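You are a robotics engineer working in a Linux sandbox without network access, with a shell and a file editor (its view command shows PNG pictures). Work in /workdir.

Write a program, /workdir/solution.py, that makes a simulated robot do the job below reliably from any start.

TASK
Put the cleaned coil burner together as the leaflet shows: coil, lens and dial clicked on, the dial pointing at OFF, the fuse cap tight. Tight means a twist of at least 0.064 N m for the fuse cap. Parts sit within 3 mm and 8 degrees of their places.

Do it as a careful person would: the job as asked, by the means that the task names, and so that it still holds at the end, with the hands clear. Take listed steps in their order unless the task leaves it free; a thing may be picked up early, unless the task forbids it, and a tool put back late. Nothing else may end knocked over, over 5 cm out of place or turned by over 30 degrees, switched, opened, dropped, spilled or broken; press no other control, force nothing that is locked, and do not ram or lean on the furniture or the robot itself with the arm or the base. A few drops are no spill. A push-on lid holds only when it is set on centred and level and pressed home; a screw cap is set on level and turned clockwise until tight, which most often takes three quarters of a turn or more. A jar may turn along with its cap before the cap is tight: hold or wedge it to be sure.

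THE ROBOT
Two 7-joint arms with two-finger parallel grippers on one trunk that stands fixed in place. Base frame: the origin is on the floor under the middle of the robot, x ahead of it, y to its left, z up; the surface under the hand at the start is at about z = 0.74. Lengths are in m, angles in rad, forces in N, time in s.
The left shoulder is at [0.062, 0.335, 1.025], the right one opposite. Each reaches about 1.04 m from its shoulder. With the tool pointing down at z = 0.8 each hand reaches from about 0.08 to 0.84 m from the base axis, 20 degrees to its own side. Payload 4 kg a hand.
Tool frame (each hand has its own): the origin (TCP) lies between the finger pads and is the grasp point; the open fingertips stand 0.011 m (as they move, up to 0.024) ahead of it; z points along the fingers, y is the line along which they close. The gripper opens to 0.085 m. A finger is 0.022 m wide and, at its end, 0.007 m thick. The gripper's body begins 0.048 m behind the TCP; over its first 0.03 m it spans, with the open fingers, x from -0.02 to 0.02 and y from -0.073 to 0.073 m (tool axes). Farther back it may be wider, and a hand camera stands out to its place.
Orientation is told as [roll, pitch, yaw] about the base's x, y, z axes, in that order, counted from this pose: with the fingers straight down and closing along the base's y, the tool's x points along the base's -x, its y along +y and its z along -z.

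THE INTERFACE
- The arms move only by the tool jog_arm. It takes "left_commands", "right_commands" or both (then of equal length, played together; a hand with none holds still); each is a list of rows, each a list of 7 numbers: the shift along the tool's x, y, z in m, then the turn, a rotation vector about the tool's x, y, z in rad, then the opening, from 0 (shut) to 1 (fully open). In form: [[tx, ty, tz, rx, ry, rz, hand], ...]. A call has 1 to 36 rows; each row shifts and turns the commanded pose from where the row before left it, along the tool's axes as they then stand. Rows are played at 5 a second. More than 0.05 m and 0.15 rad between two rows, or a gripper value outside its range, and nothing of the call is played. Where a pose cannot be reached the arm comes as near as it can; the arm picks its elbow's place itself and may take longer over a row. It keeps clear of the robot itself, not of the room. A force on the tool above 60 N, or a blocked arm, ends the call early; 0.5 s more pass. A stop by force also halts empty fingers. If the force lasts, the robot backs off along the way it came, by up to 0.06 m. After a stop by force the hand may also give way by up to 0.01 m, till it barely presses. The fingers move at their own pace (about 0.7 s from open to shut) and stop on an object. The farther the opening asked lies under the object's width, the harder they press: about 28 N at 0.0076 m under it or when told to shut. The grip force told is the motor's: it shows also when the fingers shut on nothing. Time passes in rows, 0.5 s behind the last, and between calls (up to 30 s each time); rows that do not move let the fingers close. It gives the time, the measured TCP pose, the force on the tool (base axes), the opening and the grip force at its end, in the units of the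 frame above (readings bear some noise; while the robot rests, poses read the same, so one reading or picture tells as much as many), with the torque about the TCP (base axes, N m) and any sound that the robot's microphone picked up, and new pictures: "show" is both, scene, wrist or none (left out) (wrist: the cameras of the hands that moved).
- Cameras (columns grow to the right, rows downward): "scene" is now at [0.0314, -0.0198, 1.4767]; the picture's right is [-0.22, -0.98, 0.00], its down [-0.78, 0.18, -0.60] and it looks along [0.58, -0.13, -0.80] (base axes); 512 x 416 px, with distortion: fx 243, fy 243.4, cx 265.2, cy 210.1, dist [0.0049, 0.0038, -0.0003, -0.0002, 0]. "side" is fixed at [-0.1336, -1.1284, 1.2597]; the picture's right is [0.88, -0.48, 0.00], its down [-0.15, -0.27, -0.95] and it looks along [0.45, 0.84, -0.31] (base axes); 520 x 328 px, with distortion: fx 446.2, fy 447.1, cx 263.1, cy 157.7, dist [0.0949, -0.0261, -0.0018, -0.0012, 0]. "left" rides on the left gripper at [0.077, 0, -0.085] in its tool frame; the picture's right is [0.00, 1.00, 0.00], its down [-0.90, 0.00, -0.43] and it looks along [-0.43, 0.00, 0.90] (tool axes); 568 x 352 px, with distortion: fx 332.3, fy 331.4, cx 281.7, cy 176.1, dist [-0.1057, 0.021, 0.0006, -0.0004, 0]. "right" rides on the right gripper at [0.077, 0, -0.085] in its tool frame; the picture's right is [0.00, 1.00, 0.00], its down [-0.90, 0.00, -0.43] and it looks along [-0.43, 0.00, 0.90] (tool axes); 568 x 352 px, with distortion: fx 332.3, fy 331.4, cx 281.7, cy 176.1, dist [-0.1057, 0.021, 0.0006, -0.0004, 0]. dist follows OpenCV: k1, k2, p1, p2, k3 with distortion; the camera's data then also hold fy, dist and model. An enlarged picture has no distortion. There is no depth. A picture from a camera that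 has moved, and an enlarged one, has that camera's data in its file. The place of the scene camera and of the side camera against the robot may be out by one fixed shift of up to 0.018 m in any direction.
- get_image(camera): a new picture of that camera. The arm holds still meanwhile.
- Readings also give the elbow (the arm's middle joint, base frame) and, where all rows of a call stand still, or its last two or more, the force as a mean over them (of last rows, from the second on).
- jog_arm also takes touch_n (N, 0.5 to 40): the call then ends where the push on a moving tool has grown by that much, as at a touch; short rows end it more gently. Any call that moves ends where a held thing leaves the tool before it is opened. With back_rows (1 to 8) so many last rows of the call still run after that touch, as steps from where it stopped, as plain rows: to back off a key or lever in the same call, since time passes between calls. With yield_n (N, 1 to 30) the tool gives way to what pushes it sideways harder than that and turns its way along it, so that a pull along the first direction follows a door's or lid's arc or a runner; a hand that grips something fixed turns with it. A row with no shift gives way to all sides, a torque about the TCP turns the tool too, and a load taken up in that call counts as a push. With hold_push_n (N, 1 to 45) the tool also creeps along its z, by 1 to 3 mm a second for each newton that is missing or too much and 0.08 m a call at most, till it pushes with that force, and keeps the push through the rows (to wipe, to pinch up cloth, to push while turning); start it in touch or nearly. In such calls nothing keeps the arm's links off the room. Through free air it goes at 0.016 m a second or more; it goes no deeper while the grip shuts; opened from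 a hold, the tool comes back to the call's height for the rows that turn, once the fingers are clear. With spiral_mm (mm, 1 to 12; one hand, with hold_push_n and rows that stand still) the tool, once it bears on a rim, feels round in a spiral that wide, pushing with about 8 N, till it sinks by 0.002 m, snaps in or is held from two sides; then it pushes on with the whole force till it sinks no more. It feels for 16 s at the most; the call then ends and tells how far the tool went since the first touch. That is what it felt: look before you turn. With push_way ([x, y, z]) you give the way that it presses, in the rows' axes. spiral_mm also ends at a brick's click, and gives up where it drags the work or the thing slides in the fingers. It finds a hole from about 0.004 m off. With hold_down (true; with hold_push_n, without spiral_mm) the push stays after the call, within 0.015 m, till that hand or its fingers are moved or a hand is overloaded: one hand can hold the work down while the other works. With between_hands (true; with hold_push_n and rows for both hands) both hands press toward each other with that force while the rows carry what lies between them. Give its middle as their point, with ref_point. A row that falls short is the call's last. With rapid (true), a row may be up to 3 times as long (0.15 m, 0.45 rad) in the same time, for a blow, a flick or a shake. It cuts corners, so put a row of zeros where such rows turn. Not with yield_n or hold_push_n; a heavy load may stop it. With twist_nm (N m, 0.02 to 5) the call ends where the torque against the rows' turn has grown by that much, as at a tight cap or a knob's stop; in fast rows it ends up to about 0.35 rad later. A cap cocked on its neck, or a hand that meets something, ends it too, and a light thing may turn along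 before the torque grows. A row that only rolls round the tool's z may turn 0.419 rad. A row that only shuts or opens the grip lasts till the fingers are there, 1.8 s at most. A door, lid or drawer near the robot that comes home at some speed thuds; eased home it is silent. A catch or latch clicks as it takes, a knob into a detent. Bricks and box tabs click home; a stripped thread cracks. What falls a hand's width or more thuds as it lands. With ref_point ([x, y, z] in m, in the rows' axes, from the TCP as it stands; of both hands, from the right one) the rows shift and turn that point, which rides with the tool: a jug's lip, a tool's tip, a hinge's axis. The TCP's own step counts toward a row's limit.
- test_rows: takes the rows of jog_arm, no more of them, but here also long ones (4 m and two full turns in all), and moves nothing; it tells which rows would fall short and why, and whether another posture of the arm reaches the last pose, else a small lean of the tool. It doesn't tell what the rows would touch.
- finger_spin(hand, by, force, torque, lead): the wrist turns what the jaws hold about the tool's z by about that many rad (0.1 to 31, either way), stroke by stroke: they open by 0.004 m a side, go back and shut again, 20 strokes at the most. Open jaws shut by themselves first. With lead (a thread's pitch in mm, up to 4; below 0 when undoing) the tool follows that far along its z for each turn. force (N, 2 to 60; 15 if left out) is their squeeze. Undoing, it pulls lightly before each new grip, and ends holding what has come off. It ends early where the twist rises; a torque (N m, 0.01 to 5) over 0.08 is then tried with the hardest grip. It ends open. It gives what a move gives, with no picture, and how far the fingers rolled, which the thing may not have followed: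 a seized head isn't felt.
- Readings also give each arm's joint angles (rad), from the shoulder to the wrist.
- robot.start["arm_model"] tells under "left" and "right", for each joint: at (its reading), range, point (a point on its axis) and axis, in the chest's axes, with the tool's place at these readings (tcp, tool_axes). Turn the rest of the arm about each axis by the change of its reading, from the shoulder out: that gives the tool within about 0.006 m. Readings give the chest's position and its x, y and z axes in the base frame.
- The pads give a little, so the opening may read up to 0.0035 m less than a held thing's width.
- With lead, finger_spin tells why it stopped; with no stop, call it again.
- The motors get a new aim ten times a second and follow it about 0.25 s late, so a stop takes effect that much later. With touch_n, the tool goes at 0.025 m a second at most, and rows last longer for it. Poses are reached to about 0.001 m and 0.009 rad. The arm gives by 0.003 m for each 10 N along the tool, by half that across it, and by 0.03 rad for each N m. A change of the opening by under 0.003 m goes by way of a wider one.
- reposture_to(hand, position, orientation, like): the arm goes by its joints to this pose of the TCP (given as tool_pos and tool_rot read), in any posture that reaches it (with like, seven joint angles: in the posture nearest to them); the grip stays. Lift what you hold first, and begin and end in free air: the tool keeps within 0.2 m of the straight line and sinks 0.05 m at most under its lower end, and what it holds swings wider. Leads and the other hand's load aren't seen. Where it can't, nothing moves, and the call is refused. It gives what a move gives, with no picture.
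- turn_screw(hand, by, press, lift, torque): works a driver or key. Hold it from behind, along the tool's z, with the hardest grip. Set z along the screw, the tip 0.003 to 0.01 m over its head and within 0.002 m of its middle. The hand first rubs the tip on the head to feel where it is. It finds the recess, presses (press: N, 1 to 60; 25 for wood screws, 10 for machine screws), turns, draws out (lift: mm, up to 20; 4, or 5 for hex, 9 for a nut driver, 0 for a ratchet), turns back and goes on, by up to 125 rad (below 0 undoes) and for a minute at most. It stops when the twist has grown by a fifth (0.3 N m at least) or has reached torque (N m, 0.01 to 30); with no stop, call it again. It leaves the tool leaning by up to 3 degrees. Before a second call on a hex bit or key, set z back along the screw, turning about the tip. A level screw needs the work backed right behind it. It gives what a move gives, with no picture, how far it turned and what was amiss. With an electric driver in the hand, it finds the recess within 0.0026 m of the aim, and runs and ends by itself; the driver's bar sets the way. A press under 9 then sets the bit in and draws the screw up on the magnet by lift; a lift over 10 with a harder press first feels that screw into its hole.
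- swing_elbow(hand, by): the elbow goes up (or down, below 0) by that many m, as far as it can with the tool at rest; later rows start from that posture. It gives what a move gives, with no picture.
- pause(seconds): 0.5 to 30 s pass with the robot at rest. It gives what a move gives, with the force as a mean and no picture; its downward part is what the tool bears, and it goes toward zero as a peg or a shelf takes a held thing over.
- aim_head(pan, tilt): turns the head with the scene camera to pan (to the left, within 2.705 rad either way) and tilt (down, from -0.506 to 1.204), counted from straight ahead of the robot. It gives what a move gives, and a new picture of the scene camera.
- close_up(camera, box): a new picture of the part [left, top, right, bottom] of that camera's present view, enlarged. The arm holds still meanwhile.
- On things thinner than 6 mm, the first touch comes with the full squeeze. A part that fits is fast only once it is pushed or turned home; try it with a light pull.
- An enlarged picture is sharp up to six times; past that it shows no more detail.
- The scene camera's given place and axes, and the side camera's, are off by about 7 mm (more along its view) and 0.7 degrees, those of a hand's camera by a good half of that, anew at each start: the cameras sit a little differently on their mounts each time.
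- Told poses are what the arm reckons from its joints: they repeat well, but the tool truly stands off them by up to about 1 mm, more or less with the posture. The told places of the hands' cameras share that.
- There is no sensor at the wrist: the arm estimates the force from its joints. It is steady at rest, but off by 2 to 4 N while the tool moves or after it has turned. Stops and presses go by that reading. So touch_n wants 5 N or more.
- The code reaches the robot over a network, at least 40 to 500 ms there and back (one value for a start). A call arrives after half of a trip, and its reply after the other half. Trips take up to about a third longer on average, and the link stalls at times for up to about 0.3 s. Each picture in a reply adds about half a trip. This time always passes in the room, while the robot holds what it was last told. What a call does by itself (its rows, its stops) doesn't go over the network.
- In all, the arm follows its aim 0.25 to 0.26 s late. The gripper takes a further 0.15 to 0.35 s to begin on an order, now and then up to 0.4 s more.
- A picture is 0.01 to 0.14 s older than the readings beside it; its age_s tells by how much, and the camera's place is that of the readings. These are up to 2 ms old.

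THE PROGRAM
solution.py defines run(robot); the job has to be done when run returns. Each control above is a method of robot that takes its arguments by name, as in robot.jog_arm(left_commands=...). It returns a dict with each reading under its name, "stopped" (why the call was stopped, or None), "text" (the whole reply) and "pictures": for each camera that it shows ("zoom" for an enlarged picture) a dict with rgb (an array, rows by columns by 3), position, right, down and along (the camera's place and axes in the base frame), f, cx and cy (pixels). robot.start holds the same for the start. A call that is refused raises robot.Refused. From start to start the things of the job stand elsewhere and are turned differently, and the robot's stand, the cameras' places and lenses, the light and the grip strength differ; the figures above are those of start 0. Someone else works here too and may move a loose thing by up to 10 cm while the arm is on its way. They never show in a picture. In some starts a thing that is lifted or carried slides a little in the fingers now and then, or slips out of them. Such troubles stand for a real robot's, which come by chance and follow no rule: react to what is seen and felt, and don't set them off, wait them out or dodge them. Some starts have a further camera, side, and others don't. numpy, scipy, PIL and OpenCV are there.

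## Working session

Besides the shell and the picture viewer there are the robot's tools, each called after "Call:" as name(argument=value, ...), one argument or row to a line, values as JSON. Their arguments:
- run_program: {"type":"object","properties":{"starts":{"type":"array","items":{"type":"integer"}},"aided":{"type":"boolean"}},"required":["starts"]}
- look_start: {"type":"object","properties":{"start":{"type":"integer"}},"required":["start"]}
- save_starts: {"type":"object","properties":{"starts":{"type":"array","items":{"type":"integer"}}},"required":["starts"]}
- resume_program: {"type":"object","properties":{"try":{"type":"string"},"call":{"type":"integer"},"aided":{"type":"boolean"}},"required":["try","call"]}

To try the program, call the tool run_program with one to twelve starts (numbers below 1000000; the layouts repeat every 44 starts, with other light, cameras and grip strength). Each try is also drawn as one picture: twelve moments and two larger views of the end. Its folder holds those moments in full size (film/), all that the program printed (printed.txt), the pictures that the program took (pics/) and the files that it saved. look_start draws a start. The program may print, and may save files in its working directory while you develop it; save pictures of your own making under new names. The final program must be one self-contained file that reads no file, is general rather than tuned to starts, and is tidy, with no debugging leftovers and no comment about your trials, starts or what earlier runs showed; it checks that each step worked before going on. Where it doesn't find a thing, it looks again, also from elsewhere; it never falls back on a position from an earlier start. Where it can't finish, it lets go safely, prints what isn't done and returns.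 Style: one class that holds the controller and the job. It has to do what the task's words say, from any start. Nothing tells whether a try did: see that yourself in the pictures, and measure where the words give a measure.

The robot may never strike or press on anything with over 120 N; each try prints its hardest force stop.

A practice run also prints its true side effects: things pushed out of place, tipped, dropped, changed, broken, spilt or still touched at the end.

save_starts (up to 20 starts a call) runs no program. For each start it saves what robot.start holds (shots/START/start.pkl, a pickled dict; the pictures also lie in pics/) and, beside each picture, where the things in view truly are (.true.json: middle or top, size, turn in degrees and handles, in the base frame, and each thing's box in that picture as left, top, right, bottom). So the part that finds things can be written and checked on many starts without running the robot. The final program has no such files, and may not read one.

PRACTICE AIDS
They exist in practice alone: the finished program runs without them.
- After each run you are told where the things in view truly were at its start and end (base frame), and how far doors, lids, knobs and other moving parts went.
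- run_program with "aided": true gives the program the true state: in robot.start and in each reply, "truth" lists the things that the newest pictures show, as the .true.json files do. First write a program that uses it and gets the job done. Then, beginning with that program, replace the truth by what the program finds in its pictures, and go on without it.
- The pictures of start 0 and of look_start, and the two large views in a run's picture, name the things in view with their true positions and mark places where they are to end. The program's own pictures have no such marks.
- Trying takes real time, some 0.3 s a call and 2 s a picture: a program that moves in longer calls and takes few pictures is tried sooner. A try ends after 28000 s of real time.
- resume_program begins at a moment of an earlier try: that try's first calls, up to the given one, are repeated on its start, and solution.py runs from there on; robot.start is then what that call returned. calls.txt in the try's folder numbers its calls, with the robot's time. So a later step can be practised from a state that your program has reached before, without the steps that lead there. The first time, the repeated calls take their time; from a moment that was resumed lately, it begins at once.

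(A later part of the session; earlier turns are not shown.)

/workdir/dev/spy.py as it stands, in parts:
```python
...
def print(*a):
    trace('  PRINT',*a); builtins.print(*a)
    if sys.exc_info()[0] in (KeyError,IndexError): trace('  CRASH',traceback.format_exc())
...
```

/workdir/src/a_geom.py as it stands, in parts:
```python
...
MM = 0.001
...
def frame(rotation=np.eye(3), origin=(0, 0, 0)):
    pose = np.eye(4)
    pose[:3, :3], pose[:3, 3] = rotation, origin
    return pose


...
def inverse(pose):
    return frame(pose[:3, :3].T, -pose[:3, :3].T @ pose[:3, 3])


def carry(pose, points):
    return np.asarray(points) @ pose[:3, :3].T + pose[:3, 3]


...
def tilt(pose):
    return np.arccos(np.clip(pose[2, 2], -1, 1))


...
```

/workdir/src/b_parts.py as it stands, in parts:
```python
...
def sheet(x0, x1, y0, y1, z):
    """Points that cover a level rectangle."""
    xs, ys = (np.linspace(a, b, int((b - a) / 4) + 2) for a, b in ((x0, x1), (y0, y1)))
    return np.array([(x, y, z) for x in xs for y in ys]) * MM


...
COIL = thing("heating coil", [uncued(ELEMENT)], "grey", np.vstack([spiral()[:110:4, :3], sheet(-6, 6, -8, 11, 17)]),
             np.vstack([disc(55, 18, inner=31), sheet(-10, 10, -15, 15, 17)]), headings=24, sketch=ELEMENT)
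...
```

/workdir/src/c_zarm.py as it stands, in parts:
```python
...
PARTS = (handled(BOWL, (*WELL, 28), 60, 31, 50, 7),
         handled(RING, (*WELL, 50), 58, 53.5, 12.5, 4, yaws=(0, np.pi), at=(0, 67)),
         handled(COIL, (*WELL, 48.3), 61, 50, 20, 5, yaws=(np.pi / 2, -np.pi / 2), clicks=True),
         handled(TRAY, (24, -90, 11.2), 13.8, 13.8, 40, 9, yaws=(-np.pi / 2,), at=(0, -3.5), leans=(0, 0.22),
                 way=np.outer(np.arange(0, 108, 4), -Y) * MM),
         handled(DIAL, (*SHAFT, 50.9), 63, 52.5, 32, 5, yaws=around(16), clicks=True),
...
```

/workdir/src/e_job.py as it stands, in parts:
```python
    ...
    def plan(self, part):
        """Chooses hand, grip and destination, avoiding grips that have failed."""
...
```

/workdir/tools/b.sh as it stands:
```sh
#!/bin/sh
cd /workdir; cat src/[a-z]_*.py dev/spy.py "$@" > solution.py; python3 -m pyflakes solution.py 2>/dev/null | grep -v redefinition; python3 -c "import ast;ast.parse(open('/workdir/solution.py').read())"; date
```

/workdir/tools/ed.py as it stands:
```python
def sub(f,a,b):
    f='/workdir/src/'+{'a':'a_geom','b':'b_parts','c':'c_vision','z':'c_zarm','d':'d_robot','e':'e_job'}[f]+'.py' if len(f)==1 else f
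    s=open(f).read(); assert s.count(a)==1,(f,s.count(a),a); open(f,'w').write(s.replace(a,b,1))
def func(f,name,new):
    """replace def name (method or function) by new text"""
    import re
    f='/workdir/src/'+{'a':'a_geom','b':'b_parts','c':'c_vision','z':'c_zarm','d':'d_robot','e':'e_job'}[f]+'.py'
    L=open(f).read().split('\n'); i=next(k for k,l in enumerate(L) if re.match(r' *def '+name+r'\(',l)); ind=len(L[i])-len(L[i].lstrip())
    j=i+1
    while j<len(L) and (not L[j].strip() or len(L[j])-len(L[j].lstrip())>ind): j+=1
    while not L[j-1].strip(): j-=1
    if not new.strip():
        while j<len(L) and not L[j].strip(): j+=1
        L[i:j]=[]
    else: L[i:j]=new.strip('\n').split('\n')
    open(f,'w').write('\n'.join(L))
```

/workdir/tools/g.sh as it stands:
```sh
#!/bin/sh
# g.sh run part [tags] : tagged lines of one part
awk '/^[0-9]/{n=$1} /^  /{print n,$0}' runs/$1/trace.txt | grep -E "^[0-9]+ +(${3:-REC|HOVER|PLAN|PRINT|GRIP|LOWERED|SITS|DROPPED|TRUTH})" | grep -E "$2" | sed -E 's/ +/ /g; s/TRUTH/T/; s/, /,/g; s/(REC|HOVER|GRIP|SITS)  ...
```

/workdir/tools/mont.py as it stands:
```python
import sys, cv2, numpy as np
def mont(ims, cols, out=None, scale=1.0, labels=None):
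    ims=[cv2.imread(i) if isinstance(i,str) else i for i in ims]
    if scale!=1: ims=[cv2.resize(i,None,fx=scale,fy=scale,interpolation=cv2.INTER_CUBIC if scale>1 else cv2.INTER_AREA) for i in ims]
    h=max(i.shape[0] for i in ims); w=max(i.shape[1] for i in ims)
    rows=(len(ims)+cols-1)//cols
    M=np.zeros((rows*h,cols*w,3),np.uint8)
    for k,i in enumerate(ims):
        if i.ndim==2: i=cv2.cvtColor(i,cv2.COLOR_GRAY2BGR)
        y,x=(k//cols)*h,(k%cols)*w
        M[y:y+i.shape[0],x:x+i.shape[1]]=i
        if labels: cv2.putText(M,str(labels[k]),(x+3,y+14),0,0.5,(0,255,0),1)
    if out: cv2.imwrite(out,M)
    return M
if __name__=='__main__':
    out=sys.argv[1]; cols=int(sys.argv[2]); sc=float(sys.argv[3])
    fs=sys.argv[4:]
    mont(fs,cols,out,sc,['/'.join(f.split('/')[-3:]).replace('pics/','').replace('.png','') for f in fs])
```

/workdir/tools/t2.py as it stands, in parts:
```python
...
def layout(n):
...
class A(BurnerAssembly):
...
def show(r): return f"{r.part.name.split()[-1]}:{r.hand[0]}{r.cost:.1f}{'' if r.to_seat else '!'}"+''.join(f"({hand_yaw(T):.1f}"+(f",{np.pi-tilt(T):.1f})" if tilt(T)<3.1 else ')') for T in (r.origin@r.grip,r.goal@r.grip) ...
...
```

```bash
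cd /workdir && python3 - <<'E'
exec(open('tools/ed.py').read())
func('e','board_edge','''
    def board_edge(self, part, pose):
        """Points where the board's edge may be, if the part lies on the table beside the board."""
        body = carry(inverse(self.burner) @ pose, part.body)
        if body[:, 2].min() > -6 * MM or 0.1 < tilt(pose) < 1.4:
            return np.empty((0, 3))
        middle = body.mean(axis=0) * [1, 1, 0]
        axis = np.argmax(np.abs(middle))
        inward = -np.sign(middle[axis]) * np.eye(3)[axis]
        beside = frame(np.column_stack([inward, np.cross(Z, inward), Z]), middle + inward * np.ptp(body[:, axis]) / 2)
        return carry(self.burner @ beside, sheet(3, 15, -40, 40, 0))
''')
E
cat tools/t2.py; grep -h -A12 '"bamboo board"' shots/11/pics/*scene*.true.json | tr -d ' \n' | cut -c1-300
```

```text
# offline planner check on all saved layouts
exec(open('/workdir/tools/ov.py').read())
import json,time
def layout(n):
    T={}
    for f in glob.glob(f'/workdir/shots/{n}/pics/*.true.json'):
        for t in json.load(open(f))['things']: T[t['name']]=t
    P={}
    for p in PARTS+(BURNER,):
        t=T.get({'burner':'coil burner'}.get(p.name,p.name))
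        if not t: continue
        R=turn(Z*(t['yaw']+90)*DEG*(p.headings>1 or p is DIAL))
        R=turn(-Y*t['tilt']*DEG)@R
        P[p.name]=shift(t['centre'])@R@shift(-p.middle)
    P.setdefault('fuse',P['burner']@shift([-.171,-.135,0]))
    return P
class A(BurnerAssembly):
    def __init__(s): s.fitted=[]; s.troubles=0; s.failed_grips=[]; s.hand='left'
    def tool_of(s,h): return parking_pose(h)
    def can_pass(s,*g): return True
    def use(s,h): pass
def show(r): return f"{r.part.name.split()[-1]}:{r.hand[0]}{r.cost:.1f}{'' if r.to_seat else '!'}"+''.join(f"({hand_yaw(T):.1f}"+(f",{np.pi-tilt(T):.1f})" if tilt(T)<3.1 else ')') for T in (r.origin@r.grip,r.goal@r.grip))
if __name__=='__main__':
  for n in range(20):
    if n==6: continue
    a=A(); a.places=layout(n); out=[]; t=time.time()
    for p in PARTS:
        if p is COIL: a.hand='right'
        if p.name in a.places:
            try:
                r=a.plan(p); a.hand=r.hand
                if r.cost>.25: out.append(show(r))
            except RuntimeError: out.append(p.name+' NONE')
        a.fitted.append(p.name)
    print(n,*out,f'{time.time()-t:.0f}s')
{"time_s":0.0,"things":[{"name":"dripbowl","centre":[0.361,0.201,0.759],"size":[0.111,0.111,0.019],"yaw":20.0,"tilt":0,"foot_top_z":[0.75,0.769],"box":[180,221,217,255]},{"name":"trimring","centre":[0.574,0.175,0.755],"size":[0.146,0.146,0.011],"yaw":-107.0,"tilt":0,"foot_top_z":[0.75,0.761],"box":[
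```

```bash
cd /workdir && cat tools/ov.py | head -20; tools/b.sh; OMP_NUM_THREADS=1 timeout 570 python3 - <<'E'
__name__='x'
exec(open('/workdir/tools/t2.py').read())
for n in (1,10,11,14,15,16):
    a=A(); a.places=layout(n); out=[]; t=time.time()
    for p in PARTS:
        if p is COIL: a.hand='right'
        if p.name in a.places and p.rolls:
            try:
                r=a.plan(p); a.hand=r.hand
                out.append(show(r))
            except RuntimeError: out.append(p.name+' NONE')
        a.fitted.append(p.name)
    print(n,*out,f'{time.time()-t:.0f}s',flush=True)
E
```

```text
import sys,pickle,glob,os
sys.path.insert(0,'/workdir/tools')
from mont import mont
exec(''.join(open(f).read() for f in sorted(glob.glob('/workdir/src/[a-z]_*.py'))))
np.set_printoptions(precision=2,suppress=True,linewidth=200)
def ps(T): return f"[{T[0,3]*1000:.1f} {T[1,3]*1000:.1f} {T[2,3]*1000:.1f} h{heading(T)/DEG:.1f} t{tilt(T)/DEG:.1f}]"
def loadall(f):
    out=[]
    with open(f,'rb') as fh:
        while True:
            try: out.append(pickle.load(fh))
            except EOFError: return out
def fits(run): return loadall(f'/workdir/runs/{run}/fits.pkl')
def view(run,d):
    rgb=cv2.imread(f'/workdir/runs/{run}/views/{d["n"]}.png')[:,:,::-1]
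    v=make_view(dict(rgb=rgb,f=d['f'],cx=d['centre'][0],cy=d['centre'][1]),d['pose']); vars(v).update(d); return v
def draw(v,model,pose,im=None,col=(0,255,0)):
    im=np.ascontiguousarray(v.rgb[:,:,::-1].astype(np.uint8)) if im is None else im
    e=outline(model,pose,v.pose[:3,3]); p=project(v,e.point[in_sight(v,e.point)])[0]
    for x,y in p: im[int(round(y)),int(round(x))]=col
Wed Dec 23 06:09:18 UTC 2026
1 dial:r0.4(-2.3,0.2)(2.4,0.2) lens:r0.0(-0.0)(-0.0) fuse:r0.0(-0.4)(-0.4) cap:r0.2(-0.0,0.2)(-0.4,0.2) 3s
10 dial:r0.6(0.4,0.4)(-0.8,0.2) lens:r0.4(-0.0)(-0.4) fuse:r0.0(-0.4)(-0.4) cap:r0.0(-2.7)(-2.7) 4s
11 dial:r1.0(-0.4,0.4)(-2.4,0.4) lens:r0.3(-0.0)(-0.4) fuse:r0.0(-0.8)(-0.8) cap:r0.3(3.1)(3.1) 4s
14 dial:r0.1(-1.8)(-2.7) lens:l0.3(0.4)(0.4) fuse:l0.1(-0.0)(0.4) cap:r2.2!(-0.0,0.2)(-1.6,1.1) 4s
15 dial:r0.8(-0.1,0.2)(-1.2,0.2) lens:r0.0(-0.0)(-0.4) fuse:r0.0(-0.4)(-0.4) cap:r0.0(-0.0)(-0.4) 3s
16 dial:r0.4(0.0,0.2)(-0.8,0.2) lens:r0.0(-1.6)(-1.6) fuse:r0.2(-0.4)(-0.4) cap:r1.5!(-0.0)(2.7,1.1) 5s
```

Call:
run_program(
  starts=[20,21,22,23,24,25,26,27,28,29,30],
  aided=true,
)

```text
start 20: the program ran to its end; ended at 668 s after 362 calls; force stops 0; side effects: none; picture: runs/022_start20/film.png
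truly, at the start (base frame, m): drip bowl middle [0.309, 0.332, 0.759], turned 71.0 degrees; trim ring middle [0.495, 0.315, 0.755], turned -90.0 degrees; crumb tray middle [0.321, -0.14, 0.762], turned -67.0 degrees; heating coil middle [0.521, -0.111, 0.76], turned 38.0 degrees; heat dial middle [0.227, 0.086, 0.756], turned -166.0 degrees; lamp lens middle [0.208, 0.15, 0.747], turned 103.0 degrees; fuse cap middle [0.339, -0.01, 0.763], turned 92.0 degrees; white cruet middle [0.616, 0.319, 0.778], turned -50.0 degrees; coil burner middle [0.452, 0.104, 0.784], turned -90.0 degrees; green teacup middle [0.624, 0.239, 0.773], turned -90.0 degrees; yellow shaker middle [0.611, 0.389, 0.766], turned -90.0 degrees; sesame tin middle [0.506, -0.26, 0.759], turned -82.0 degrees; bamboo board middle [0.401, 0.104, 0.752], turned -90.0 degrees; starch packet middle [0.421, -0.303, 0.758], turned -85.0 degrees; mirin flask middle [0.341, -0.305, 0.756], turned -94.0 degrees; blue napkin middle [0.544, 0.554, 0.761], its own corners [[0.491, 0.668, 0.741], [0.535, 0.564, 0.741], [0.585, 0.458, 0.741], [0.589, 0.61, 0.742]], 21% lying open
truly, at the end (base frame, m): drip bowl middle [0.476, 0.104, 0.787], turned 49.0 degrees; trim ring middle [0.475, 0.104, 0.805], turned -112.0 degrees; crumb tray middle [0.476, 0.071, 0.773], turned -90.0 degrees; heating coil middle [0.473, 0.103, 0.808], turned -90.0 degrees; heat dial middle [0.375, 0.104, 0.811], turned -90.0 degrees; lamp lens middle [0.375, 0.158, 0.808], turned -19.0 degrees; fuse cap middle [0.374, 0.05, 0.823], turned 97.0 degrees; mirin flask middle [0.341, -0.305, 0.756], turned -94.0 degrees; starch packet middle [0.421, -0.303, 0.758], turned -85.0 degrees; brown carton left wall middle [0.366, -0.475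, 0.748], turned to 2.0 degrees (shut 90.0, open 0.0); tamari flask middle [0.266, -0.305, 0.756], turned -87.0 degrees; brown carton left bottom flap middle [0.286, -0.475, 0.748], turned to 0.0 degrees (shut 90.0, open 0.0); brown carton left top flap middle [0.446, -0.475, 0.748], turned to 0.0 degrees (shut 90.0, open 0.0); ginger tin middle [0.511, -0.34, 0.76], turned -102.0 degrees; brown carton middle [0.366, -0.505, 0.742], turned -90.0 degrees; brown carton front bottom flap middle [0.282, -0.505, 0.742], turned to 0.0 degrees (shut 90.0, open 0.0)
truly, parts that move: brown carton left wall turns from 90 (shut) to 0 (open) degrees: 2 at the start, 2 to 2 on the way, 2 at the end; brown carton left bottom flap turns from 90 (shut) to 0 (open) degrees: 0 at the start, 0 to 0 on the way, 0 at the end; brown carton left top flap turns from 90 (shut) to 0 (open) degrees: 0 at the start, 0 to 0 on the way, 0 at the end; brown carton front bottom flap turns from 90 (shut) to 0 (open) degrees: 0 at the start, 0 to 0 on the way, 0 at the end
The trim ring: the fingers met something on their way down.
The burner is assembled.

start 21: the program ran to its end; ended at 578 s after 273 calls; force stops 0; side effects: none; picture: runs/022_start21/film.png
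truly, at the start (base frame, m): drip bowl middle [0.266, 0.193, 0.759], turned 83.0 degrees; trim ring middle [0.433, 0.139, 0.755], turned 85.0 degrees; fuse middle [0.281, -0.181, 0.766], turned -90.0 degrees; crumb tray middle [0.352, -0.226, 0.762], turned 105.0 degrees; heating coil middle [0.522, -0.289, 0.76], turned -136.0 degrees; heat dial middle [0.314, -0.054, 0.76], turned 17.0 degrees; lamp lens middle [0.288, 0.059, 0.757], turned 138.0 degrees; fuse cap middle [0.244, -0.104, 0.763], turned 11.0 degrees; sesame tin middle [0.506, -0.41, 0.759], turned -82.0 degrees; starch packet middle [0.421, -0.453, 0.758], turned -85.0 degrees; coil burner middle [0.452, -0.046, 0.784], turned -90.0 degrees; ginger tin middle [0.511, -0.49, 0.76], turned -102.0 degrees; mirin flask middle [0.341, -0.455, 0.756], turned -94.0 degrees; bamboo board middle [0.401, -0.046, 0.752], turned -90.0 degrees; green teacup middle [0.624, 0.089, 0.773], turned -90.0 degrees; white cruet middle [0.616, 0.169, 0.778], turned -50.0 degrees
truly, at the end (base frame, m): drip bowl middle [0.476, -0.046, 0.787], turned 82.0 degrees; trim ring middle [0.475, -0.045, 0.805], turned 62.0 degrees; fuse middle [0.375, -0.099, 0.816], turned -91.0 degrees; crumb tray middle [0.477, -0.079, 0.773], turned -90.0 degrees; heating coil middle [0.474, -0.047, 0.808], turned -90.0 degrees; heat dial middle [0.375, -0.046, 0.811], turned -90.0 degrees; lamp lens middle [0.375, 0.008, 0.808], turned 140.0 degrees; fuse cap middle [0.375, -0.1, 0.823], turned -28.0 degrees; mirin flask middle [0.341, -0.455, 0.756], turned -94.0 degrees; starch packet middle [0.421, -0.453, 0.758], turned -85.0 degrees; dinner tray middle [0.344, 0.434, 0.749], turned -90.0 degrees; tamari flask middle [0.266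, -0.455, 0.756], turned -87.0 degrees; sesame tin middle [0.506, -0.41, 0.759], turned -82.0 degrees; blue napkin middle [0.544, 0.404, 0.761], its own corners [[0.491, 0.518, 0.741], [0.535, 0.414, 0.741], [0.585, 0.308, 0.741], [0.589, 0.46, 0.742]], 21% lying open; ginger tin middle [0.511, -0.49, 0.76], turned -102.0 degrees; brown carton left wall middle [0.366, -0.625, 0.748], turned to 2.0 degrees (shut 90.0, open 0.0)
truly, parts that move: brown carton left wall turns from 90 (shut) to 0 (open) degrees: 2 at the start, 2 to 2 on the way, 2 at the end
The burner is assembled.

start 22: the program ran to its end; ended at 533 s after 300 calls; force stops 0; side effects: none; picture: runs/022_start22/film.png
truly, at the start (base frame, m): drip bowl middle [0.335, 0.129, 0.759], turned -90.0 degrees; trim ring middle [0.521, 0.154, 0.755], turned -90.0 degrees; fuse middle [0.331, -0.181, 0.766], turned -90.0 degrees; crumb tray middle [0.301, -0.303, 0.762], turned 120.0 degrees; heating coil middle [0.565, -0.211, 0.76], turned -96.0 degrees; heat dial middle [0.35, -0.024, 0.76], turned 18.0 degrees; lamp lens middle [0.263, 0.026, 0.747], turned 57.0 degrees; fuse cap middle [0.289, -0.118, 0.763], turned -172.0 degrees; coil burner middle [0.502, -0.046, 0.784], turned -90.0 degrees; sesame tin middle [0.556, -0.41, 0.759], turned -82.0 degrees; starch packet middle [0.471, -0.453, 0.758], turned -85.0 degrees; mirin flask middle [0.391, -0.455, 0.756], turned -94.0 degrees; bamboo board middle [0.451, -0.046, 0.752], turned -90.0 degrees; ginger tin middle [0.561, -0.49, 0.76], turned -102.0 degrees; tamari flask middle [0.316, -0.455, 0.756], turned -87.0 degrees; green teacup middle [0.674, 0.089, 0.773], turned -90.0 degrees
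truly, at the end (base frame, m): drip bowl middle [0.526, -0.046, 0.787], turned -90.0 degrees; trim ring middle [0.525, -0.046, 0.805], turned -113.0 degrees; fuse middle [0.425, -0.099, 0.816], turned -89.0 degrees; crumb tray middle [0.527, -0.079, 0.773], turned -90.0 degrees; heating coil middle [0.524, -0.047, 0.808], turned -90.0 degrees; heat dial middle [0.425, -0.046, 0.811], turned -90.0 degrees; lamp lens middle [0.425, 0.008, 0.808], turned 36.0 degrees; fuse cap middle [0.425, -0.1, 0.823], turned 164.0 degrees; mirin flask middle [0.391, -0.455, 0.756], turned -94.0 degrees; tamari flask middle [0.316, -0.455, 0.756], turned -87.0 degrees; dinner tray middle [0.394, 0.434, 0.749], turned -90.0 degrees; starch packet middle [0.471, -0.453, 0.758], turned -85.0 degrees; sesame tin middle [0.556, -0.41, 0.759], turned -82.0 degrees; ginger tin middle [0.561, -0.49, 0.76], turned -102.0 degrees; blue napkin middle [0.594, 0.404, 0.761], its own corners [[0.541, 0.518, 0.741], [0.585, 0.414, 0.741], [0.635, 0.308, 0.741], [0.639, 0.46, 0.742]], 21% lying open; brown carton left bottom flap middle [0.336, -0.625, 0.748], turned to 0.0 degrees (shut 90.0, open 0.0)
truly, parts that move: brown carton left bottom flap turns from 90 (shut) to 0 (open) degrees: 0 at the start, 0 to 0 on the way, 0 at the end; brown carton left top flap turns from 90 (shut) to 0 (open) degrees: 0 at the start, 0 to 0 on the way, 0 at the end
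The crumb tray: stopped in row 25 (right hand): the held thing left the tool; the commanded pose is now the measured one.
The burner is assembled.

start 23: the program ran to its end; ended at 520 s after 296 calls; force stops 0; side effects: none; picture: runs/022_start23/film.png
truly, at the start (base frame, m): drip bowl middle [0.339, 0.233, 0.759], turned -58.0 degrees; trim ring middle [0.521, 0.204, 0.755], turned -90.0 degrees; fuse middle [0.331, -0.131, 0.766], turned -90.0 degrees; crumb tray middle [0.412, -0.252, 0.762], turned 120.0 degrees; heating coil middle [0.562, -0.226, 0.76], turned 149.0 degrees; heat dial middle [0.328, 0.018, 0.76], turned 67.0 degrees; lamp lens middle [0.351, 0.104, 0.757], turned 92.0 degrees; fuse cap middle [0.267, -0.026, 0.753], turned -166.0 degrees; coil burner middle [0.502, 0.004, 0.784], turned -90.0 degrees; sesame tin middle [0.556, -0.36, 0.759], turned -82.0 degrees; bamboo board middle [0.451, 0.004, 0.752], turned -90.0 degrees; starch packet middle [0.471, -0.403, 0.758], turned -85.0 degrees; white cruet middle [0.666, 0.219, 0.778], turned -50.0 degrees; green teacup middle [0.674, 0.139, 0.773], turned -90.0 degrees; mirin flask middle [0.391, -0.405, 0.756], turned -94.0 degrees; ginger tin middle [0.561, -0.44, 0.76], turned -102.0 degrees
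truly, at the end (base frame, m): drip bowl middle [0.525, 0.004, 0.787], turned -82.0 degrees; trim ring middle [0.525, 0.004, 0.805], turned -113.0 degrees; fuse middle [0.425, -0.05, 0.816], turned -89.0 degrees; crumb tray middle [0.525, -0.03, 0.773], turned -90.0 degrees; heating coil middle [0.524, 0.003, 0.808], turned -90.0 degrees; heat dial middle [0.425, 0.004, 0.811], turned -90.0 degrees; lamp lens middle [0.425, 0.058, 0.808], turned 93.0 degrees; fuse cap middle [0.425, -0.05, 0.823], turned 174.0 degrees; mirin flask middle [0.391, -0.405, 0.756], turned -94.0 degrees; tamari flask middle [0.316, -0.405, 0.756], turned -87.0 degrees; starch packet middle [0.471, -0.403, 0.758], turned -85.0 degrees; dinner tray middle [0.394, 0.484, 0.749], turned -90.0 degrees; sesame tin middle [0.556, -0.36, 0.759], turned -82.0 degrees; ginger tin middle [0.561, -0.44, 0.76], turned -102.0 degrees; brown carton left bottom flap middle [0.336, -0.575, 0.748], turned to 0.0 degrees (shut 90.0, open 0.0); brown carton left wall middle [0.416, -0.575, 0.748], turned to 2.0 degrees (shut 90.0, open 0.0)
truly, parts that move: brown carton left bottom flap turns from 90 (shut) to 0 (open) degrees: 0 at the start, 0 to 0 on the way, 0 at the end; brown carton left wall turns from 90 (shut) to 0 (open) degrees: 2 at the start, 2 to 2 on the way, 2 at the end
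The drip bowl: it no longer lies where it was seen.
The burner is assembled.

start 24: the program ran to its end; ended at 587 s after 301 calls; force stops 0; side effects: none; picture: runs/022_start24/film.png
truly, at the start (base frame, m): drip bowl middle [0.284, 0.317, 0.759], turned 132.0 degrees; trim ring middle [0.471, 0.304, 0.755], turned -90.0 degrees; fuse middle [0.281, -0.031, 0.766], turned -90.0 degrees; crumb tray middle [0.277, -0.166, 0.762], turned -100.0 degrees; heating coil middle [0.482, -0.072, 0.76], turned -42.0 degrees; heat dial middle [0.214, 0.151, 0.75], turned 98.0 degrees; lamp lens middle [0.287, 0.207, 0.757], turned 77.0 degrees; fuse cap middle [0.305, 0.013, 0.763], turned -146.0 degrees; coil burner middle [0.452, 0.104, 0.784], turned -90.0 degrees; bamboo board middle [0.401, 0.104, 0.752], turned -90.0 degrees; white cruet middle [0.616, 0.319, 0.778], turned -50.0 degrees; yellow shaker middle [0.611, 0.389, 0.766], turned -90.0 degrees; green teacup middle [0.624, 0.239, 0.773], turned -90.0 degrees; sesame tin middle [0.506, -0.26, 0.759], turned -82.0 degrees; mirin flask middle [0.341, -0.305, 0.756], turned -94.0 degrees; starch packet middle [0.421, -0.303, 0.758], turned -85.0 degrees
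truly, at the end (base frame, m): drip bowl middle [0.476, 0.105, 0.787], turned 110.0 degrees; trim ring middle [0.475, 0.104, 0.805], turned -112.0 degrees; fuse middle [0.375, 0.05, 0.816], turned -68.0 degrees; crumb tray middle [0.476, 0.071, 0.773], turned -90.0 degrees; heating coil middle [0.474, 0.103, 0.808], turned -89.0 degrees; heat dial middle [0.375, 0.104, 0.811], turned -90.0 degrees; lamp lens middle [0.375, 0.158, 0.808], turned 75.0 degrees; fuse cap middle [0.375, 0.05, 0.823], turned -122.0 degrees; mirin flask middle [0.341, -0.305, 0.756], turned -94.0 degrees; starch packet middle [0.421, -0.303, 0.758], turned -85.0 degrees; brown carton left wall middle [0.366, -0.475, 0.748], turned to 2.0 degrees (shut 90.0, open 0.0); tamari flask middle [0.266, -0.305, 0.756], turned -87.0 degrees; brown carton left bottom flap middle [0.286, -0.475, 0.748], turned to 0.0 degrees (shut 90.0, open 0.0); brown carton left top flap middle [0.446, -0.475, 0.748], turned to 0.0 degrees (shut 90.0, open 0.0); ginger tin middle [0.511, -0.34, 0.76], turned -102.0 degrees; brown carton middle [0.366, -0.505, 0.742], turned -90.0 degrees
truly, parts that move: brown carton left wall turns from 90 (shut) to 0 (open) degrees: 2 at the start, 2 to 2 on the way, 2 at the end; brown carton left bottom flap turns from 90 (shut) to 0 (open) degrees: 0 at the start, 0 to 0 on the way, 0 at the end; brown carton left top flap turns from 90 (shut) to 0 (open) degrees: 0 at the start, 0 to 0 on the way, 0 at the end; brown carton front bottom flap turns from 90 (shut) to 0 (open) degrees: 0 at the start, 0 to 0 on the way, 0 at the end
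The burner is assembled.

start 25: the program ran to its end; ended at 1083 s after 663 calls; force stops 0; side effects: none; picture: runs/022_start25/film.png
truly, at the start (base frame, m): drip bowl middle [0.313, 0.286, 0.759], turned -85.0 degrees; trim ring middle [0.493, 0.283, 0.755], turned 74.0 degrees; fuse middle [0.331, -0.081, 0.766], turned -90.0 degrees; crumb tray middle [0.332, -0.197, 0.762], turned -9.0 degrees; heating coil middle [0.548, -0.195, 0.76], turned 52.0 degrees; heat dial middle [0.273, 0.074, 0.755], turned 75.0 degrees; lamp lens middle [0.355, 0.113, 0.757], turned 141.0 degrees; fuse cap middle [0.297, -0.047, 0.763], turned 175.0 degrees; mirin flask middle [0.391, -0.355, 0.756], turned -94.0 degrees; starch packet middle [0.471, -0.353, 0.758], turned -85.0 degrees; sesame tin middle [0.556, -0.31, 0.759], turned -82.0 degrees; tamari flask middle [0.316, -0.355, 0.756], turned -87.0 degrees; coil burner middle [0.502, 0.054, 0.784], turned -90.0 degrees; bamboo board middle [0.451, 0.054, 0.752], turned -90.0 degrees; ginger tin middle [0.561, -0.39, 0.76], turned -102.0 degrees; white cruet middle [0.666, 0.269, 0.778], turned -50.0 degrees
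truly, at the end (base frame, m): drip bowl middle [0.527, 0.054, 0.787], turned -103.0 degrees; trim ring middle [0.525, 0.054, 0.805], turned 53.0 degrees; fuse middle [0.331, -0.081, 0.766], turned -90.0 degrees; crumb tray middle [0.526, -0.104, 0.762], turned -91.0 degrees; heating coil middle [0.524, 0.053, 0.808], turned -90.0 degrees; heat dial middle [0.273, 0.074, 0.755], turned 75.0 degrees; lamp lens middle [0.355, 0.113, 0.757], turned 141.0 degrees; fuse cap middle [0.297, -0.047, 0.763], turned 175.0 degrees; mirin flask middle [0.391, -0.355, 0.756], turned -94.0 degrees; tamari flask middle [0.316, -0.355, 0.756], turned -87.0 degrees; starch packet middle [0.471, -0.353, 0.758], turned -85.0 degrees; dinner tray middle [0.394, 0.534, 0.749], turned -90.0 degrees; brown carton left bottom flap middle [0.336, -0.525, 0.748], turned to 0.0 degrees (shut 90.0, open 0.0); brown carton left wall middle [0.416, -0.525, 0.748], turned to 2.0 degrees (shut 90.0, open 0.0); ginger tin middle [0.561, -0.39, 0.76], turned -102.0 degrees; brown carton front bottom flap middle [0.332, -0.555, 0.742], turned to 0.0 degrees (shut 90.0, open 0.0)
truly, parts that move: brown carton left bottom flap turns from 90 (shut) to 0 (open) degrees: 0 at the start, 0 to 0 on the way, 0 at the end; brown carton left wall turns from 90 (shut) to 0 (open) degrees: 2 at the start, 2 to 2 on the way, 2 at the end; brown carton front bottom flap turns from 90 (shut) to 0 (open) degrees: 0 at the start, 0 to 0 on the way, 0 at the end; brown carton left top flap turns from 90 (shut) to 0 (open) degrees: 0 at the start, 0 to 0 on the way, 0 at the end
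The trim ring: stopped in row 10 (left hand): the held thing left the tool; the commanded pose is now the measured one.
The crumb tray: stopped in row 8 (right hand): the held thing left the tool; the commanded pose is now the measured one.
The crumb tray: the burner is not where it was.
The crumb tray: the burner is not where it was.
The crumb tray: it no longer lies where it was seen.
The crumb tray: the burner is not where it was.
The crumb tray: the burner is not where it was.
The crumb tray: the burner is not where it was.
The crumb tray: the burner is not where it was.
The crumb tray: the burner is not where it was.
The crumb tray: the burner is not where it was.
The crumb tray: the burner is not where it was.
The crumb tray: the burner is not where it was.
The crumb tray: the burner is not where it was.
The crumb tray: stopped in row 7 (right hand): the held thing left the tool; the commanded pose is now the measured one.
Stopped: no way was found to fit the crumb tray.
Not fitted: crumb tray, heat dial, lamp lens, fuse, fuse cap.

start 26: the program ran to its end; ended at 529 s after 299 calls; force stops 0; side effects: none; picture: runs/022_start26/film.png
truly, at the start (base frame, m): drip bowl middle [0.406, 0.204, 0.759], turned -90.0 degrees; trim ring middle [0.571, 0.204, 0.755], turned -90.0 degrees; fuse middle [0.381, -0.131, 0.766], turned -90.0 degrees; crumb tray middle [0.451, -0.261, 0.762], turned 83.0 degrees; heating coil middle [0.582, -0.17, 0.76], turned -126.0 degrees; heat dial middle [0.313, 0.01, 0.75], turned 165.0 degrees; lamp lens middle [0.354, 0.108, 0.757], turned -18.0 degrees; fuse cap middle [0.315, -0.105, 0.753], turned 121.0 degrees; coil burner middle [0.552, 0.004, 0.784], turned -90.0 degrees; white cruet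 middle [0.716, 0.219, 0.778], turned -50.0 degrees; yellow shaker middle [0.711, 0.289, 0.766], turned -90.0 degrees; green teacup middle [0.724, 0.139, 0.773], turned -90.0 degrees; bamboo board middle [0.501, 0.004, 0.752], turned -90.0 degrees; dinner tray middle [0.444, 0.484, 0.749], turned -90.0 degrees; blue napkin middle [0.644, 0.454, 0.761], its own corners [[0.591, 0.568, 0.741], [0.635, 0.464, 0.741], [0.685, 0.358, 0.741], [0.689, 0.51, 0.742]], 21% lying open; mirin flask middle [0.441, -0.405, 0.756], turned -94.0 degrees
truly, at the end (base frame, m): drip bowl middle [0.576, 0.004, 0.787], turned -91.0 degrees; trim ring middle [0.575, 0.004, 0.805], turned -112.0 degrees; fuse middle [0.475, -0.05, 0.816], turned -89.0 degrees; crumb tray middle [0.577, -0.03, 0.773], turned -90.0 degrees; heating coil middle [0.574, 0.003, 0.808], turned -90.0 degrees; heat dial middle [0.475, 0.004, 0.811], turned -90.0 degrees; lamp lens middle [0.475, 0.058, 0.808], turned -17.0 degrees; fuse cap middle [0.475, -0.05, 0.823], turned 102.0 degrees; tamari flask middle [0.366, -0.405, 0.756], turned -87.0 degrees; mirin flask middle [0.441, -0.405, 0.756], turned -94.0 degrees; dinner tray middle [0.444, 0.484, 0.749], turned -90.0 degrees; starch packet middle [0.521, -0.403, 0.758], turned -85.0 degrees; brown carton left bottom flap middle [0.386, -0.575, 0.748], turned to 0.0 degrees (shut 90.0, open 0.0); brown carton left wall middle [0.466, -0.575, 0.748], turned to 2.0 degrees (shut 90.0, open 0.0); sesame tin middle [0.606, -0.36, 0.759], turned -82.0 degrees; brown carton front bottom flap middle [0.382, -0.605, 0.742], turned to 0.0 degrees (shut 90.0, open 0.0)
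truly, parts that move: brown carton left bottom flap turns from 90 (shut) to 0 (open) degrees: 0 at the start, 0 to 0 on the way, 0 at the end; brown carton left wall turns from 90 (shut) to 0 (open) degrees: 2 at the start, 2 to 2 on the way, 2 at the end; brown carton front bottom flap turns from 90 (shut) to 0 (open) degrees: 0 at the start, 0 to 0 on the way, 0 at the end
The drip bowl: it no longer lies where it was seen.
The burner is assembled.

start 27: the program ran to its end; ended at 567 s after 307 calls; force stops 0; side effects: none; picture: runs/022_start27/film.png
truly, at the start (base frame, m): drip bowl middle [0.344, 0.261, 0.759], turned 100.0 degrees; trim ring middle [0.521, 0.254, 0.755], turned -90.0 degrees; fuse middle [0.331, -0.081, 0.766], turned -90.0 degrees; crumb tray middle [0.331, -0.211, 0.762], turned 128.0 degrees; heating coil middle [0.524, -0.166, 0.76], turned 88.0 degrees; heat dial middle [0.303, 0.085, 0.76], turned -1.0 degrees; lamp lens middle [0.373, 0.16, 0.757], turned -12.0 degrees; fuse cap middle [0.271, -0.031, 0.753], turned 10.0 degrees; sesame tin middle [0.556, -0.31, 0.759], turned -82.0 degrees; starch packet middle [0.471, -0.353, 0.758], turned -85.0 degrees; coil burner middle [0.502, 0.054, 0.784], turned -90.0 degrees; mirin flask middle [0.391, -0.355, 0.756], turned -94.0 degrees; ginger tin middle [0.561, -0.39, 0.76], turned -102.0 degrees; bamboo board middle [0.451, 0.054, 0.752], turned -90.0 degrees; tamari flask middle [0.316, -0.355, 0.756], turned -87.0 degrees; burner leaflet middle [0.818, -0.036, 0.873], turned -90.0 degrees
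truly, at the end (base frame, m): drip bowl middle [0.527, 0.054, 0.787], turned 78.0 degrees; trim ring middle [0.526, 0.054, 0.805], turned -124.0 degrees; fuse middle [0.424, 0.001, 0.816], turned -90.0 degrees; crumb tray middle [0.526, 0.021, 0.773], turned -90.0 degrees; heating coil middle [0.524, 0.053, 0.808], turned -90.0 degrees; heat dial middle [0.425, 0.055, 0.811], turned -90.0 degrees; lamp lens middle [0.425, 0.109, 0.808], turned -12.0 degrees; fuse cap middle [0.425, 0.001, 0.823], turned -11.0 degrees; mirin flask middle [0.391, -0.355, 0.756], turned -94.0 degrees; tamari flask middle [0.316, -0.355, 0.756], turned -87.0 degrees; starch packet middle [0.471, -0.353, 0.758], turned -85.0 degrees; dinner tray middle [0.394, 0.534, 0.749], turned -90.0 degrees; brown carton left bottom flap middle [0.336, -0.525, 0.748], turned to 0.0 degrees (shut 90.0, open 0.0); brown carton left wall middle [0.416, -0.525, 0.748], turned to 2.0 degrees (shut 90.0, open 0.0); ginger tin middle [0.561, -0.39, 0.76], turned -102.0 degrees; sesame tin middle [0.556, -0.31, 0.759], turned -82.0 degrees
truly, parts that move: brown carton left bottom flap turns from 90 (shut) to 0 (open) degrees: 0 at the start, 0 to 0 on the way, 0 at the end; brown carton left wall turns from 90 (shut) to 0 (open) degrees: 2 at the start, 2 to 2 on the way, 2 at the end; brown carton front bottom flap turns from 90 (shut) to 0 (open) degrees: 0 at the start, 0 to 0 on the way, 0 at the end
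The trim ring: stopped in row 15 (left hand): the held thing left the tool; the commanded pose is now the measured one.
The burner is assembled.

start 28: the program ran to its end; ended at 580 s after 302 calls; force stops 0; side effects: none; picture: runs/022_start28/film.png
truly, at the start (base frame, m): drip bowl middle [0.363, 0.265, 0.759], turned 169.0 degrees; trim ring middle [0.552, 0.231, 0.755], turned -3.0 degrees; fuse middle [0.381, -0.081, 0.766], turned -90.0 degrees; crumb tray middle [0.472, -0.125, 0.762], turned -92.0 degrees; heating coil middle [0.603, -0.189, 0.76], turned -111.0 degrees; heat dial middle [0.327, 0.099, 0.756], turned 19.0 degrees; lamp lens middle [0.392, 0.156, 0.757], turned 13.0 degrees; fuse cap middle [0.359, -0.03, 0.763], turned -145.0 degrees; coil burner middle [0.552, 0.054, 0.784], turned -90.0 degrees; white cruet middle [0.716, 0.269, 0.778], turned -50.0 degrees; bamboo board middle [0.501, 0.054, 0.752], turned -90.0 degrees; yellow shaker middle [0.711, 0.339, 0.766], turned -90.0 degrees; green teacup middle [0.724, 0.189, 0.773], turned -90.0 degrees; dinner tray middle [0.444, 0.534, 0.749], turned -90.0 degrees; mirin flask middle [0.441, -0.355, 0.756], turned -94.0 degrees; tamari flask middle [0.366, -0.355, 0.756], turned -87.0 degrees
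truly, at the end (base frame, m): drip bowl middle [0.575, 0.055, 0.787], turned 146.0 degrees; trim ring middle [0.577, 0.054, 0.805], turned -26.0 degrees; crumb tray middle [0.574, 0.021, 0.773], turned -90.0 degrees; heating coil middle [0.574, 0.053, 0.808], turned -90.0 degrees; heat dial middle [0.475, 0.054, 0.811], turned -90.0 degrees; lamp lens middle [0.475, 0.108, 0.808], turned 10.0 degrees; fuse cap middle [0.475, 0.0, 0.823], turned -146.0 degrees; tamari flask middle [0.366, -0.355, 0.756], turned -87.0 degrees; mirin flask middle [0.441, -0.355, 0.756], turned -94.0 degrees; starch packet middle [0.521, -0.353, 0.758], turned -85.0 degrees; brown carton left bottom flap middle [0.386, -0.525, 0.748], turned to 0.0 degrees (shut 90.0, open 0.0); dinner tray middle [0.444, 0.534, 0.749], turned -90.0 degrees; brown carton left wall middle [0.466, -0.525, 0.748], turned to 2.0 degrees (shut 90.0, open 0.0); brown carton front bottom flap middle [0.382, -0.555, 0.742], turned to 0.0 degrees (shut 90.0, open 0.0); brown carton middle [0.466, -0.555, 0.742], turned -90.0 degrees; ginger tin middle [0.611, -0.39, 0.76], turned -102.0 degrees
truly, parts that move: brown carton left bottom flap turns from 90 (shut) to 0 (open) degrees: 0 at the start, 0 to 0 on the way, 0 at the end; brown carton left wall turns from 90 (shut) to 0 (open) degrees: 2 at the start, 2 to 2 on the way, 2 at the end; brown carton front bottom flap turns from 90 (shut) to 0 (open) degrees: 0 at the start, 0 to 0 on the way, 0 at the end
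The lamp lens: it no longer lies where it was seen.
The burner is assembled.

start 29: the program ran to its end; ended at 589 s after 281 calls; force stops 0; side effects: none; picture: runs/022_start29/film.png
truly, at the start (base frame, m): drip bowl middle [0.354, 0.352, 0.759], turned 79.0 degrees; trim ring middle [0.523, 0.285, 0.755], turned 95.0 degrees; crumb tray middle [0.406, -0.128, 0.762], turned -90.0 degrees; heating coil middle [0.55, -0.163, 0.76], turned 6.0 degrees; heat dial middle [0.287, 0.109, 0.76], turned 117.0 degrees; lamp lens middle [0.322, 0.2, 0.757], turned -171.0 degrees; fuse cap middle [0.287, -0.006, 0.763], turned 23.0 degrees; sesame tin middle [0.556, -0.26, 0.759], turned -82.0 degrees; starch packet middle [0.471, -0.303, 0.758], turned -85.0 degrees; ginger tin middle [0.561, -0.34, 0.76], turned -102.0 degrees; mirin flask middle [0.391, -0.305, 0.756], turned -94.0 degrees; coil burner middle [0.502, 0.104, 0.784], turned -90.0 degrees; tamari flask middle [0.316, -0.305, 0.756], turned -87.0 degrees; bamboo board middle [0.451, 0.104, 0.752], turned -90.0 degrees; white cruet middle [0.666, 0.319, 0.778], turned -50.0 degrees; burner leaflet middle [0.824, 0.021, 0.873], turned -89.0 degrees
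truly, at the end (base frame, m): drip bowl middle [0.527, 0.104, 0.787], turned 56.0 degrees; trim ring middle [0.525, 0.104, 0.805], turned 72.0 degrees; crumb tray middle [0.524, 0.071, 0.773], turned -90.0 degrees; heating coil middle [0.524, 0.103, 0.808], turned -90.0 degrees; heat dial middle [0.425, 0.104, 0.811], turned -91.0 degrees; lamp lens middle [0.425, 0.158, 0.808], turned -172.0 degrees; fuse cap middle [0.425, 0.05, 0.823], turned 42.0 degrees; mirin flask middle [0.391, -0.305, 0.756], turned -94.0 degrees; tamari flask middle [0.316, -0.305, 0.756], turned -87.0 degrees; brown carton left bottom flap middle [0.336, -0.475, 0.748], turned to 0.0 degrees (shut 90.0, open 0.0); starch packet middle [0.471, -0.303, 0.758], turned -85.0 degrees; brown carton left wall middle [0.416, -0.475, 0.748], turned to 2.0 degrees (shut 90.0, open 0.0); brown carton front bottom flap middle [0.332, -0.505, 0.742], turned to 0.0 degrees (shut 90.0, open 0.0); brown carton middle [0.416, -0.505, 0.742], turned -90.0 degrees; brown carton left top flap middle [0.496, -0.475, 0.748], turned to 0.0 degrees (shut 90.0, open 0.0); ginger tin middle [0.561, -0.34, 0.76], turned -102.0 degrees
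truly, parts that move: brown carton left bottom flap turns from 90 (shut) to 0 (open) degrees: 0 at the start, 0 to 0 on the way, 0 at the end; brown carton left wall turns from 90 (shut) to 0 (open) degrees: 2 at the start, 2 to 2 on the way, 2 at the end; brown carton front bottom flap turns from 90 (shut) to 0 (open) degrees: 0 at the start, 0 to 0 on the way, 0 at the end; brown carton left top flap turns from 90 (shut) to 0 (open) degrees: 0 at the start, 0 to 0 on the way, 0 at the end
The burner is assembled.

start 30: the program ran to its end; ended at 560 s after 284 calls; force stops 0; side effects: none; picture: runs/022_start30/film.png
truly, at the start (base frame, m): drip bowl middle [0.412, 0.231, 0.759], turned -104.0 degrees; trim ring middle [0.571, 0.254, 0.755], turned -90.0 degrees; fuse middle [0.381, -0.081, 0.766], turned -90.0 degrees; crumb tray middle [0.426, -0.226, 0.762], turned -24.0 degrees; heating coil middle [0.596, -0.108, 0.76], turned 157.0 degrees; heat dial middle [0.326, 0.028, 0.756], turned -147.0 degrees; lamp lens middle [0.365, 0.135, 0.757], turned -30.0 degrees; fuse cap middle [0.319, -0.038, 0.753], turned -129.0 degrees; coil burner middle [0.552, 0.054, 0.784], turned -90.0 degrees; bamboo board middle [0.501, 0.054, 0.752], turned -90.0 degrees; white cruet middle [0.716, 0.269, 0.778], turned -50.0 degrees; green teacup middle [0.724, 0.189, 0.773], turned -90.0 degrees; yellow shaker middle [0.711, 0.339, 0.766], turned -90.0 degrees; mirin flask middle [0.441, -0.355, 0.756], turned -94.0 degrees; tamari flask middle [0.366, -0.355, 0.756], turned -87.0 degrees; dinner tray middle [0.444, 0.534, 0.749], turned -90.0 degrees
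truly, at the end (base frame, m): drip bowl middle [0.576, 0.054, 0.787], turned -126.0 degrees; trim ring middle [0.575, 0.054, 0.805], turned -113.0 degrees; fuse middle [0.475, 0.0, 0.816], turned -90.0 degrees; crumb tray middle [0.575, 0.021, 0.773], turned -90.0 degrees; heating coil middle [0.574, 0.053, 0.808], turned -90.0 degrees; heat dial middle [0.475, 0.054, 0.811], turned -91.0 degrees; lamp lens middle [0.475, 0.108, 0.808], turned -31.0 degrees; fuse cap middle [0.475, 0.0, 0.823], turned -145.0 degrees; tamari flask middle [0.366, -0.355, 0.756], turned -87.0 degrees; mirin flask middle [0.441, -0.355, 0.756], turned -94.0 degrees; starch packet middle [0.521, -0.353, 0.758], turned -85.0 degrees; brown carton left bottom flap middle [0.386, -0.525, 0.748], turned to 0.0 degrees (shut 90.0, open 0.0); dinner tray middle [0.444, 0.534, 0.749], turned -90.0 degrees; brown carton left wall middle [0.466, -0.525, 0.748], turned to 2.0 degrees (shut 90.0, open 0.0); brown carton front bottom flap middle [0.382, -0.555, 0.742], turned to 0.0 degrees (shut 90.0, open 0.0); brown carton middle [0.466, -0.555, 0.742], turned -90.0 degrees
truly, parts that move: brown carton left bottom flap turns from 90 (shut) to 0 (open) degrees: 0 at the start, 0 to 0 on the way, 0 at the end; brown carton left wall turns from 90 (shut) to 0 (open) degrees: 2 at the start, 2 to 2 on the way, 2 at the end; brown carton front bottom flap turns from 90 (shut) to 0 (open) degrees: 0 at the start, 0 to 0 on the way, 0 at the end; brown carton left top flap turns from 90 (shut) to 0 (open) degrees: 0 at the start, 0 to 0 on the way, 0 at the end
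The burner is assembled.
```

```bash
cd /workdir; W=130 tools/g.sh 022_start25 'tray|burner|PUSH' 'PRINT|PUSH|REC|PLAN' | head -30; for r in runs/022_start*; do echo -n "${r#runs/022_} "; tools/g.sh ${r#runs/} . PUSH | head -1; done
```

```text
29 REC burner [501.5 53.1 749.3 h0.1 t0.0] 0.82 err(-0.5 -0.9 -0.7 t0 h0)
79 REC burner [501.5 53.5 749.6 h0.1 t0.0] 0.87 err(-0.5 -0.5 -0.4 t0 h0)
139 REC tray [387.8 -206.6 749.6 h80.4 t0.0] 0.99 err(-0.4 -0.1 -0.4 t0 h-1)
140 PLAN tray right cost 0.56 seat True yaw -0.17 tilt 0.00 yaw -1.58 tilt 0.00
147 PRINT The tray: stopped in row 8 (right hand): the held thing left the tool; the commanded pose is now the measured one.
156 REC burner [501.9 53.5 749.3 h0.1 t0.0] 0.84 err(-0.1 -0.5 -0.7 t0 h0)
163 REC tray [391.2 -207.1 749.3 h80.5 t0.0] 0.90 err(-1.0 1.3 -0.7 t0 h-1)
164 PLAN tray right cost 0.62 seat True yaw -0.17 tilt 0.00 yaw -1.57 tilt 0.00
186 PUSH 15 None slid [25.44 8.62] 0.47 off 3.5 err(0.3 -0.4 -0.6 t0 h-1)
186 PRINT The tray: the burner is not where it was.
198 REC burner [501.7 53.2 748.9 h0.1 t0.0] 0.79 err(-0.3 -0.8 -1.1 t0 h0)
205 REC tray [525.4 -159.1 748.9 h-0.3 t0.0] 0.99 err(-0.3 -0.1 -1.1 t0 h-0)
206 PLAN tray right cost 0.00 seat True yaw -1.58 tilt 0.00 yaw -1.57 tilt 0.00
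228 PUSH 15 None slid [0.36 0.07] 0.48 off 24.2 err(0.8 -1.5 -1.1 t0 h-1)
228 PRINT The tray: the burner is not where it was.
240 REC burner [502.0 53.5 749.4 h0.0 t0.0] 0.85 err(0.0 -0.5 -0.6 t0 h0)
247 REC tray [526.3 -159.0 749.4 h0.9 t0.0] 0.88 err(-0.5 0.0 -0.6 t0 h-0)
248 PLAN tray right cost 0.03 seat True yaw -1.56 tilt 0.00 yaw -1.57 tilt 0.00
253 REC tray [521.6 -75.6 747.6 h-179.2 t6.3] 0.35 err(-0.9 47.4 -2.2 t0 h180)
253 PRINT The tray: it no longer lies where it was seen.
262 REC burner [501.7 53.2 749.1 h0.0 t0.0] 0.78 err(-0.3 -0.8 -0.9 t0 h0)
269 REC tray [521.8 -236.6 749.1 h0.7 t0.0] 0.94 err(-0.9 0.4 -0.9 t0 h-0)
270 PLAN tray right cost 0.00 seat True yaw -1.56 tilt 0.00 yaw -1.57 tilt 0.00
292 PUSH 15 None slid [-0.01 -0.02] 0.46 off 24.6 err(0.3 -1.5 -1.5 t0 h-0)
292 PRINT The tray: the burner is not where it was.
304 REC burner [501.8 53.5 749.4 h0.0 t0.0] 0.86 err(-0.2 -0.5 -0.6 t0 h0)
311 REC tray [526.0 -160.4 749.4 h0.2 t0.0] 0.91 err(-0.3 0.6 -0.6 t0 h0)
312 PLAN tray right cost 0.54 seat True yaw -1.57 tilt 0.22 yaw -1.57 tilt 0.22
335 PUSH 15 None slid [-0.28 0. ] 0.48 off 24.3 err(0.0 -0.5 -0.2 t0 h-0)
335 PRINT The tray: the burner is not where it was.
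start20 163 PUSH 15 True slid [ 0. -0.01] 0.78 off 0.2 err(-0.6 -0.4 0.5 t0 h-0)
start21 136 PUSH 15 True slid [-0.03 -0. ] 0.50 off 0.1 err(-0.9 -1.2 0.6 t0 h0)
start22 166 PUSH 15 True slid [ 0.04 -0.02] 0.44 off 0.5 err(0.8 -0.5 -0.7 t0 h-0)
start23 157 PUSH 15 True slid [-0. 0.07] 0.56 off 4.4 err(0.2 -0.1 0.8 t0 h0)
start24 161 PUSH 15 True slid [-0. -0.] 0.47 off 0.5 err(0.3 -0.1 -0.1 t0 h0)
start25 186 PUSH 15 None slid [25.44 8.62] 0.47 off 3.5 err(0.3 -0.4 -0.6 t0 h-1)
start26 160 PUSH 15 True slid [-0. -0.02] 0.67 off 0.4 err(0.2 0.5 0.1 t0 h-0)
start27 167 PUSH 15 True slid [0. 0.02] 0.61 off 2.1 err(-0.1 -0.4 -0.2 t0 h-0)
start28 147 PUSH 15 True slid [0.28 1.25] 0.44 off 1.7 err(-0.6 -0.2 -0.8 t0 h-0)
start29 145 PUSH 15 True slid [ 0.01 -0.01] 0.47 off 0.8 err(-0.2 -0.6 0.1 t0 h0)
start30 147 PUSH 15 True slid [-0.01 -0.05] 0.64 off 4.4 err(0.8 0.4 0.5 t0 h-0)
```

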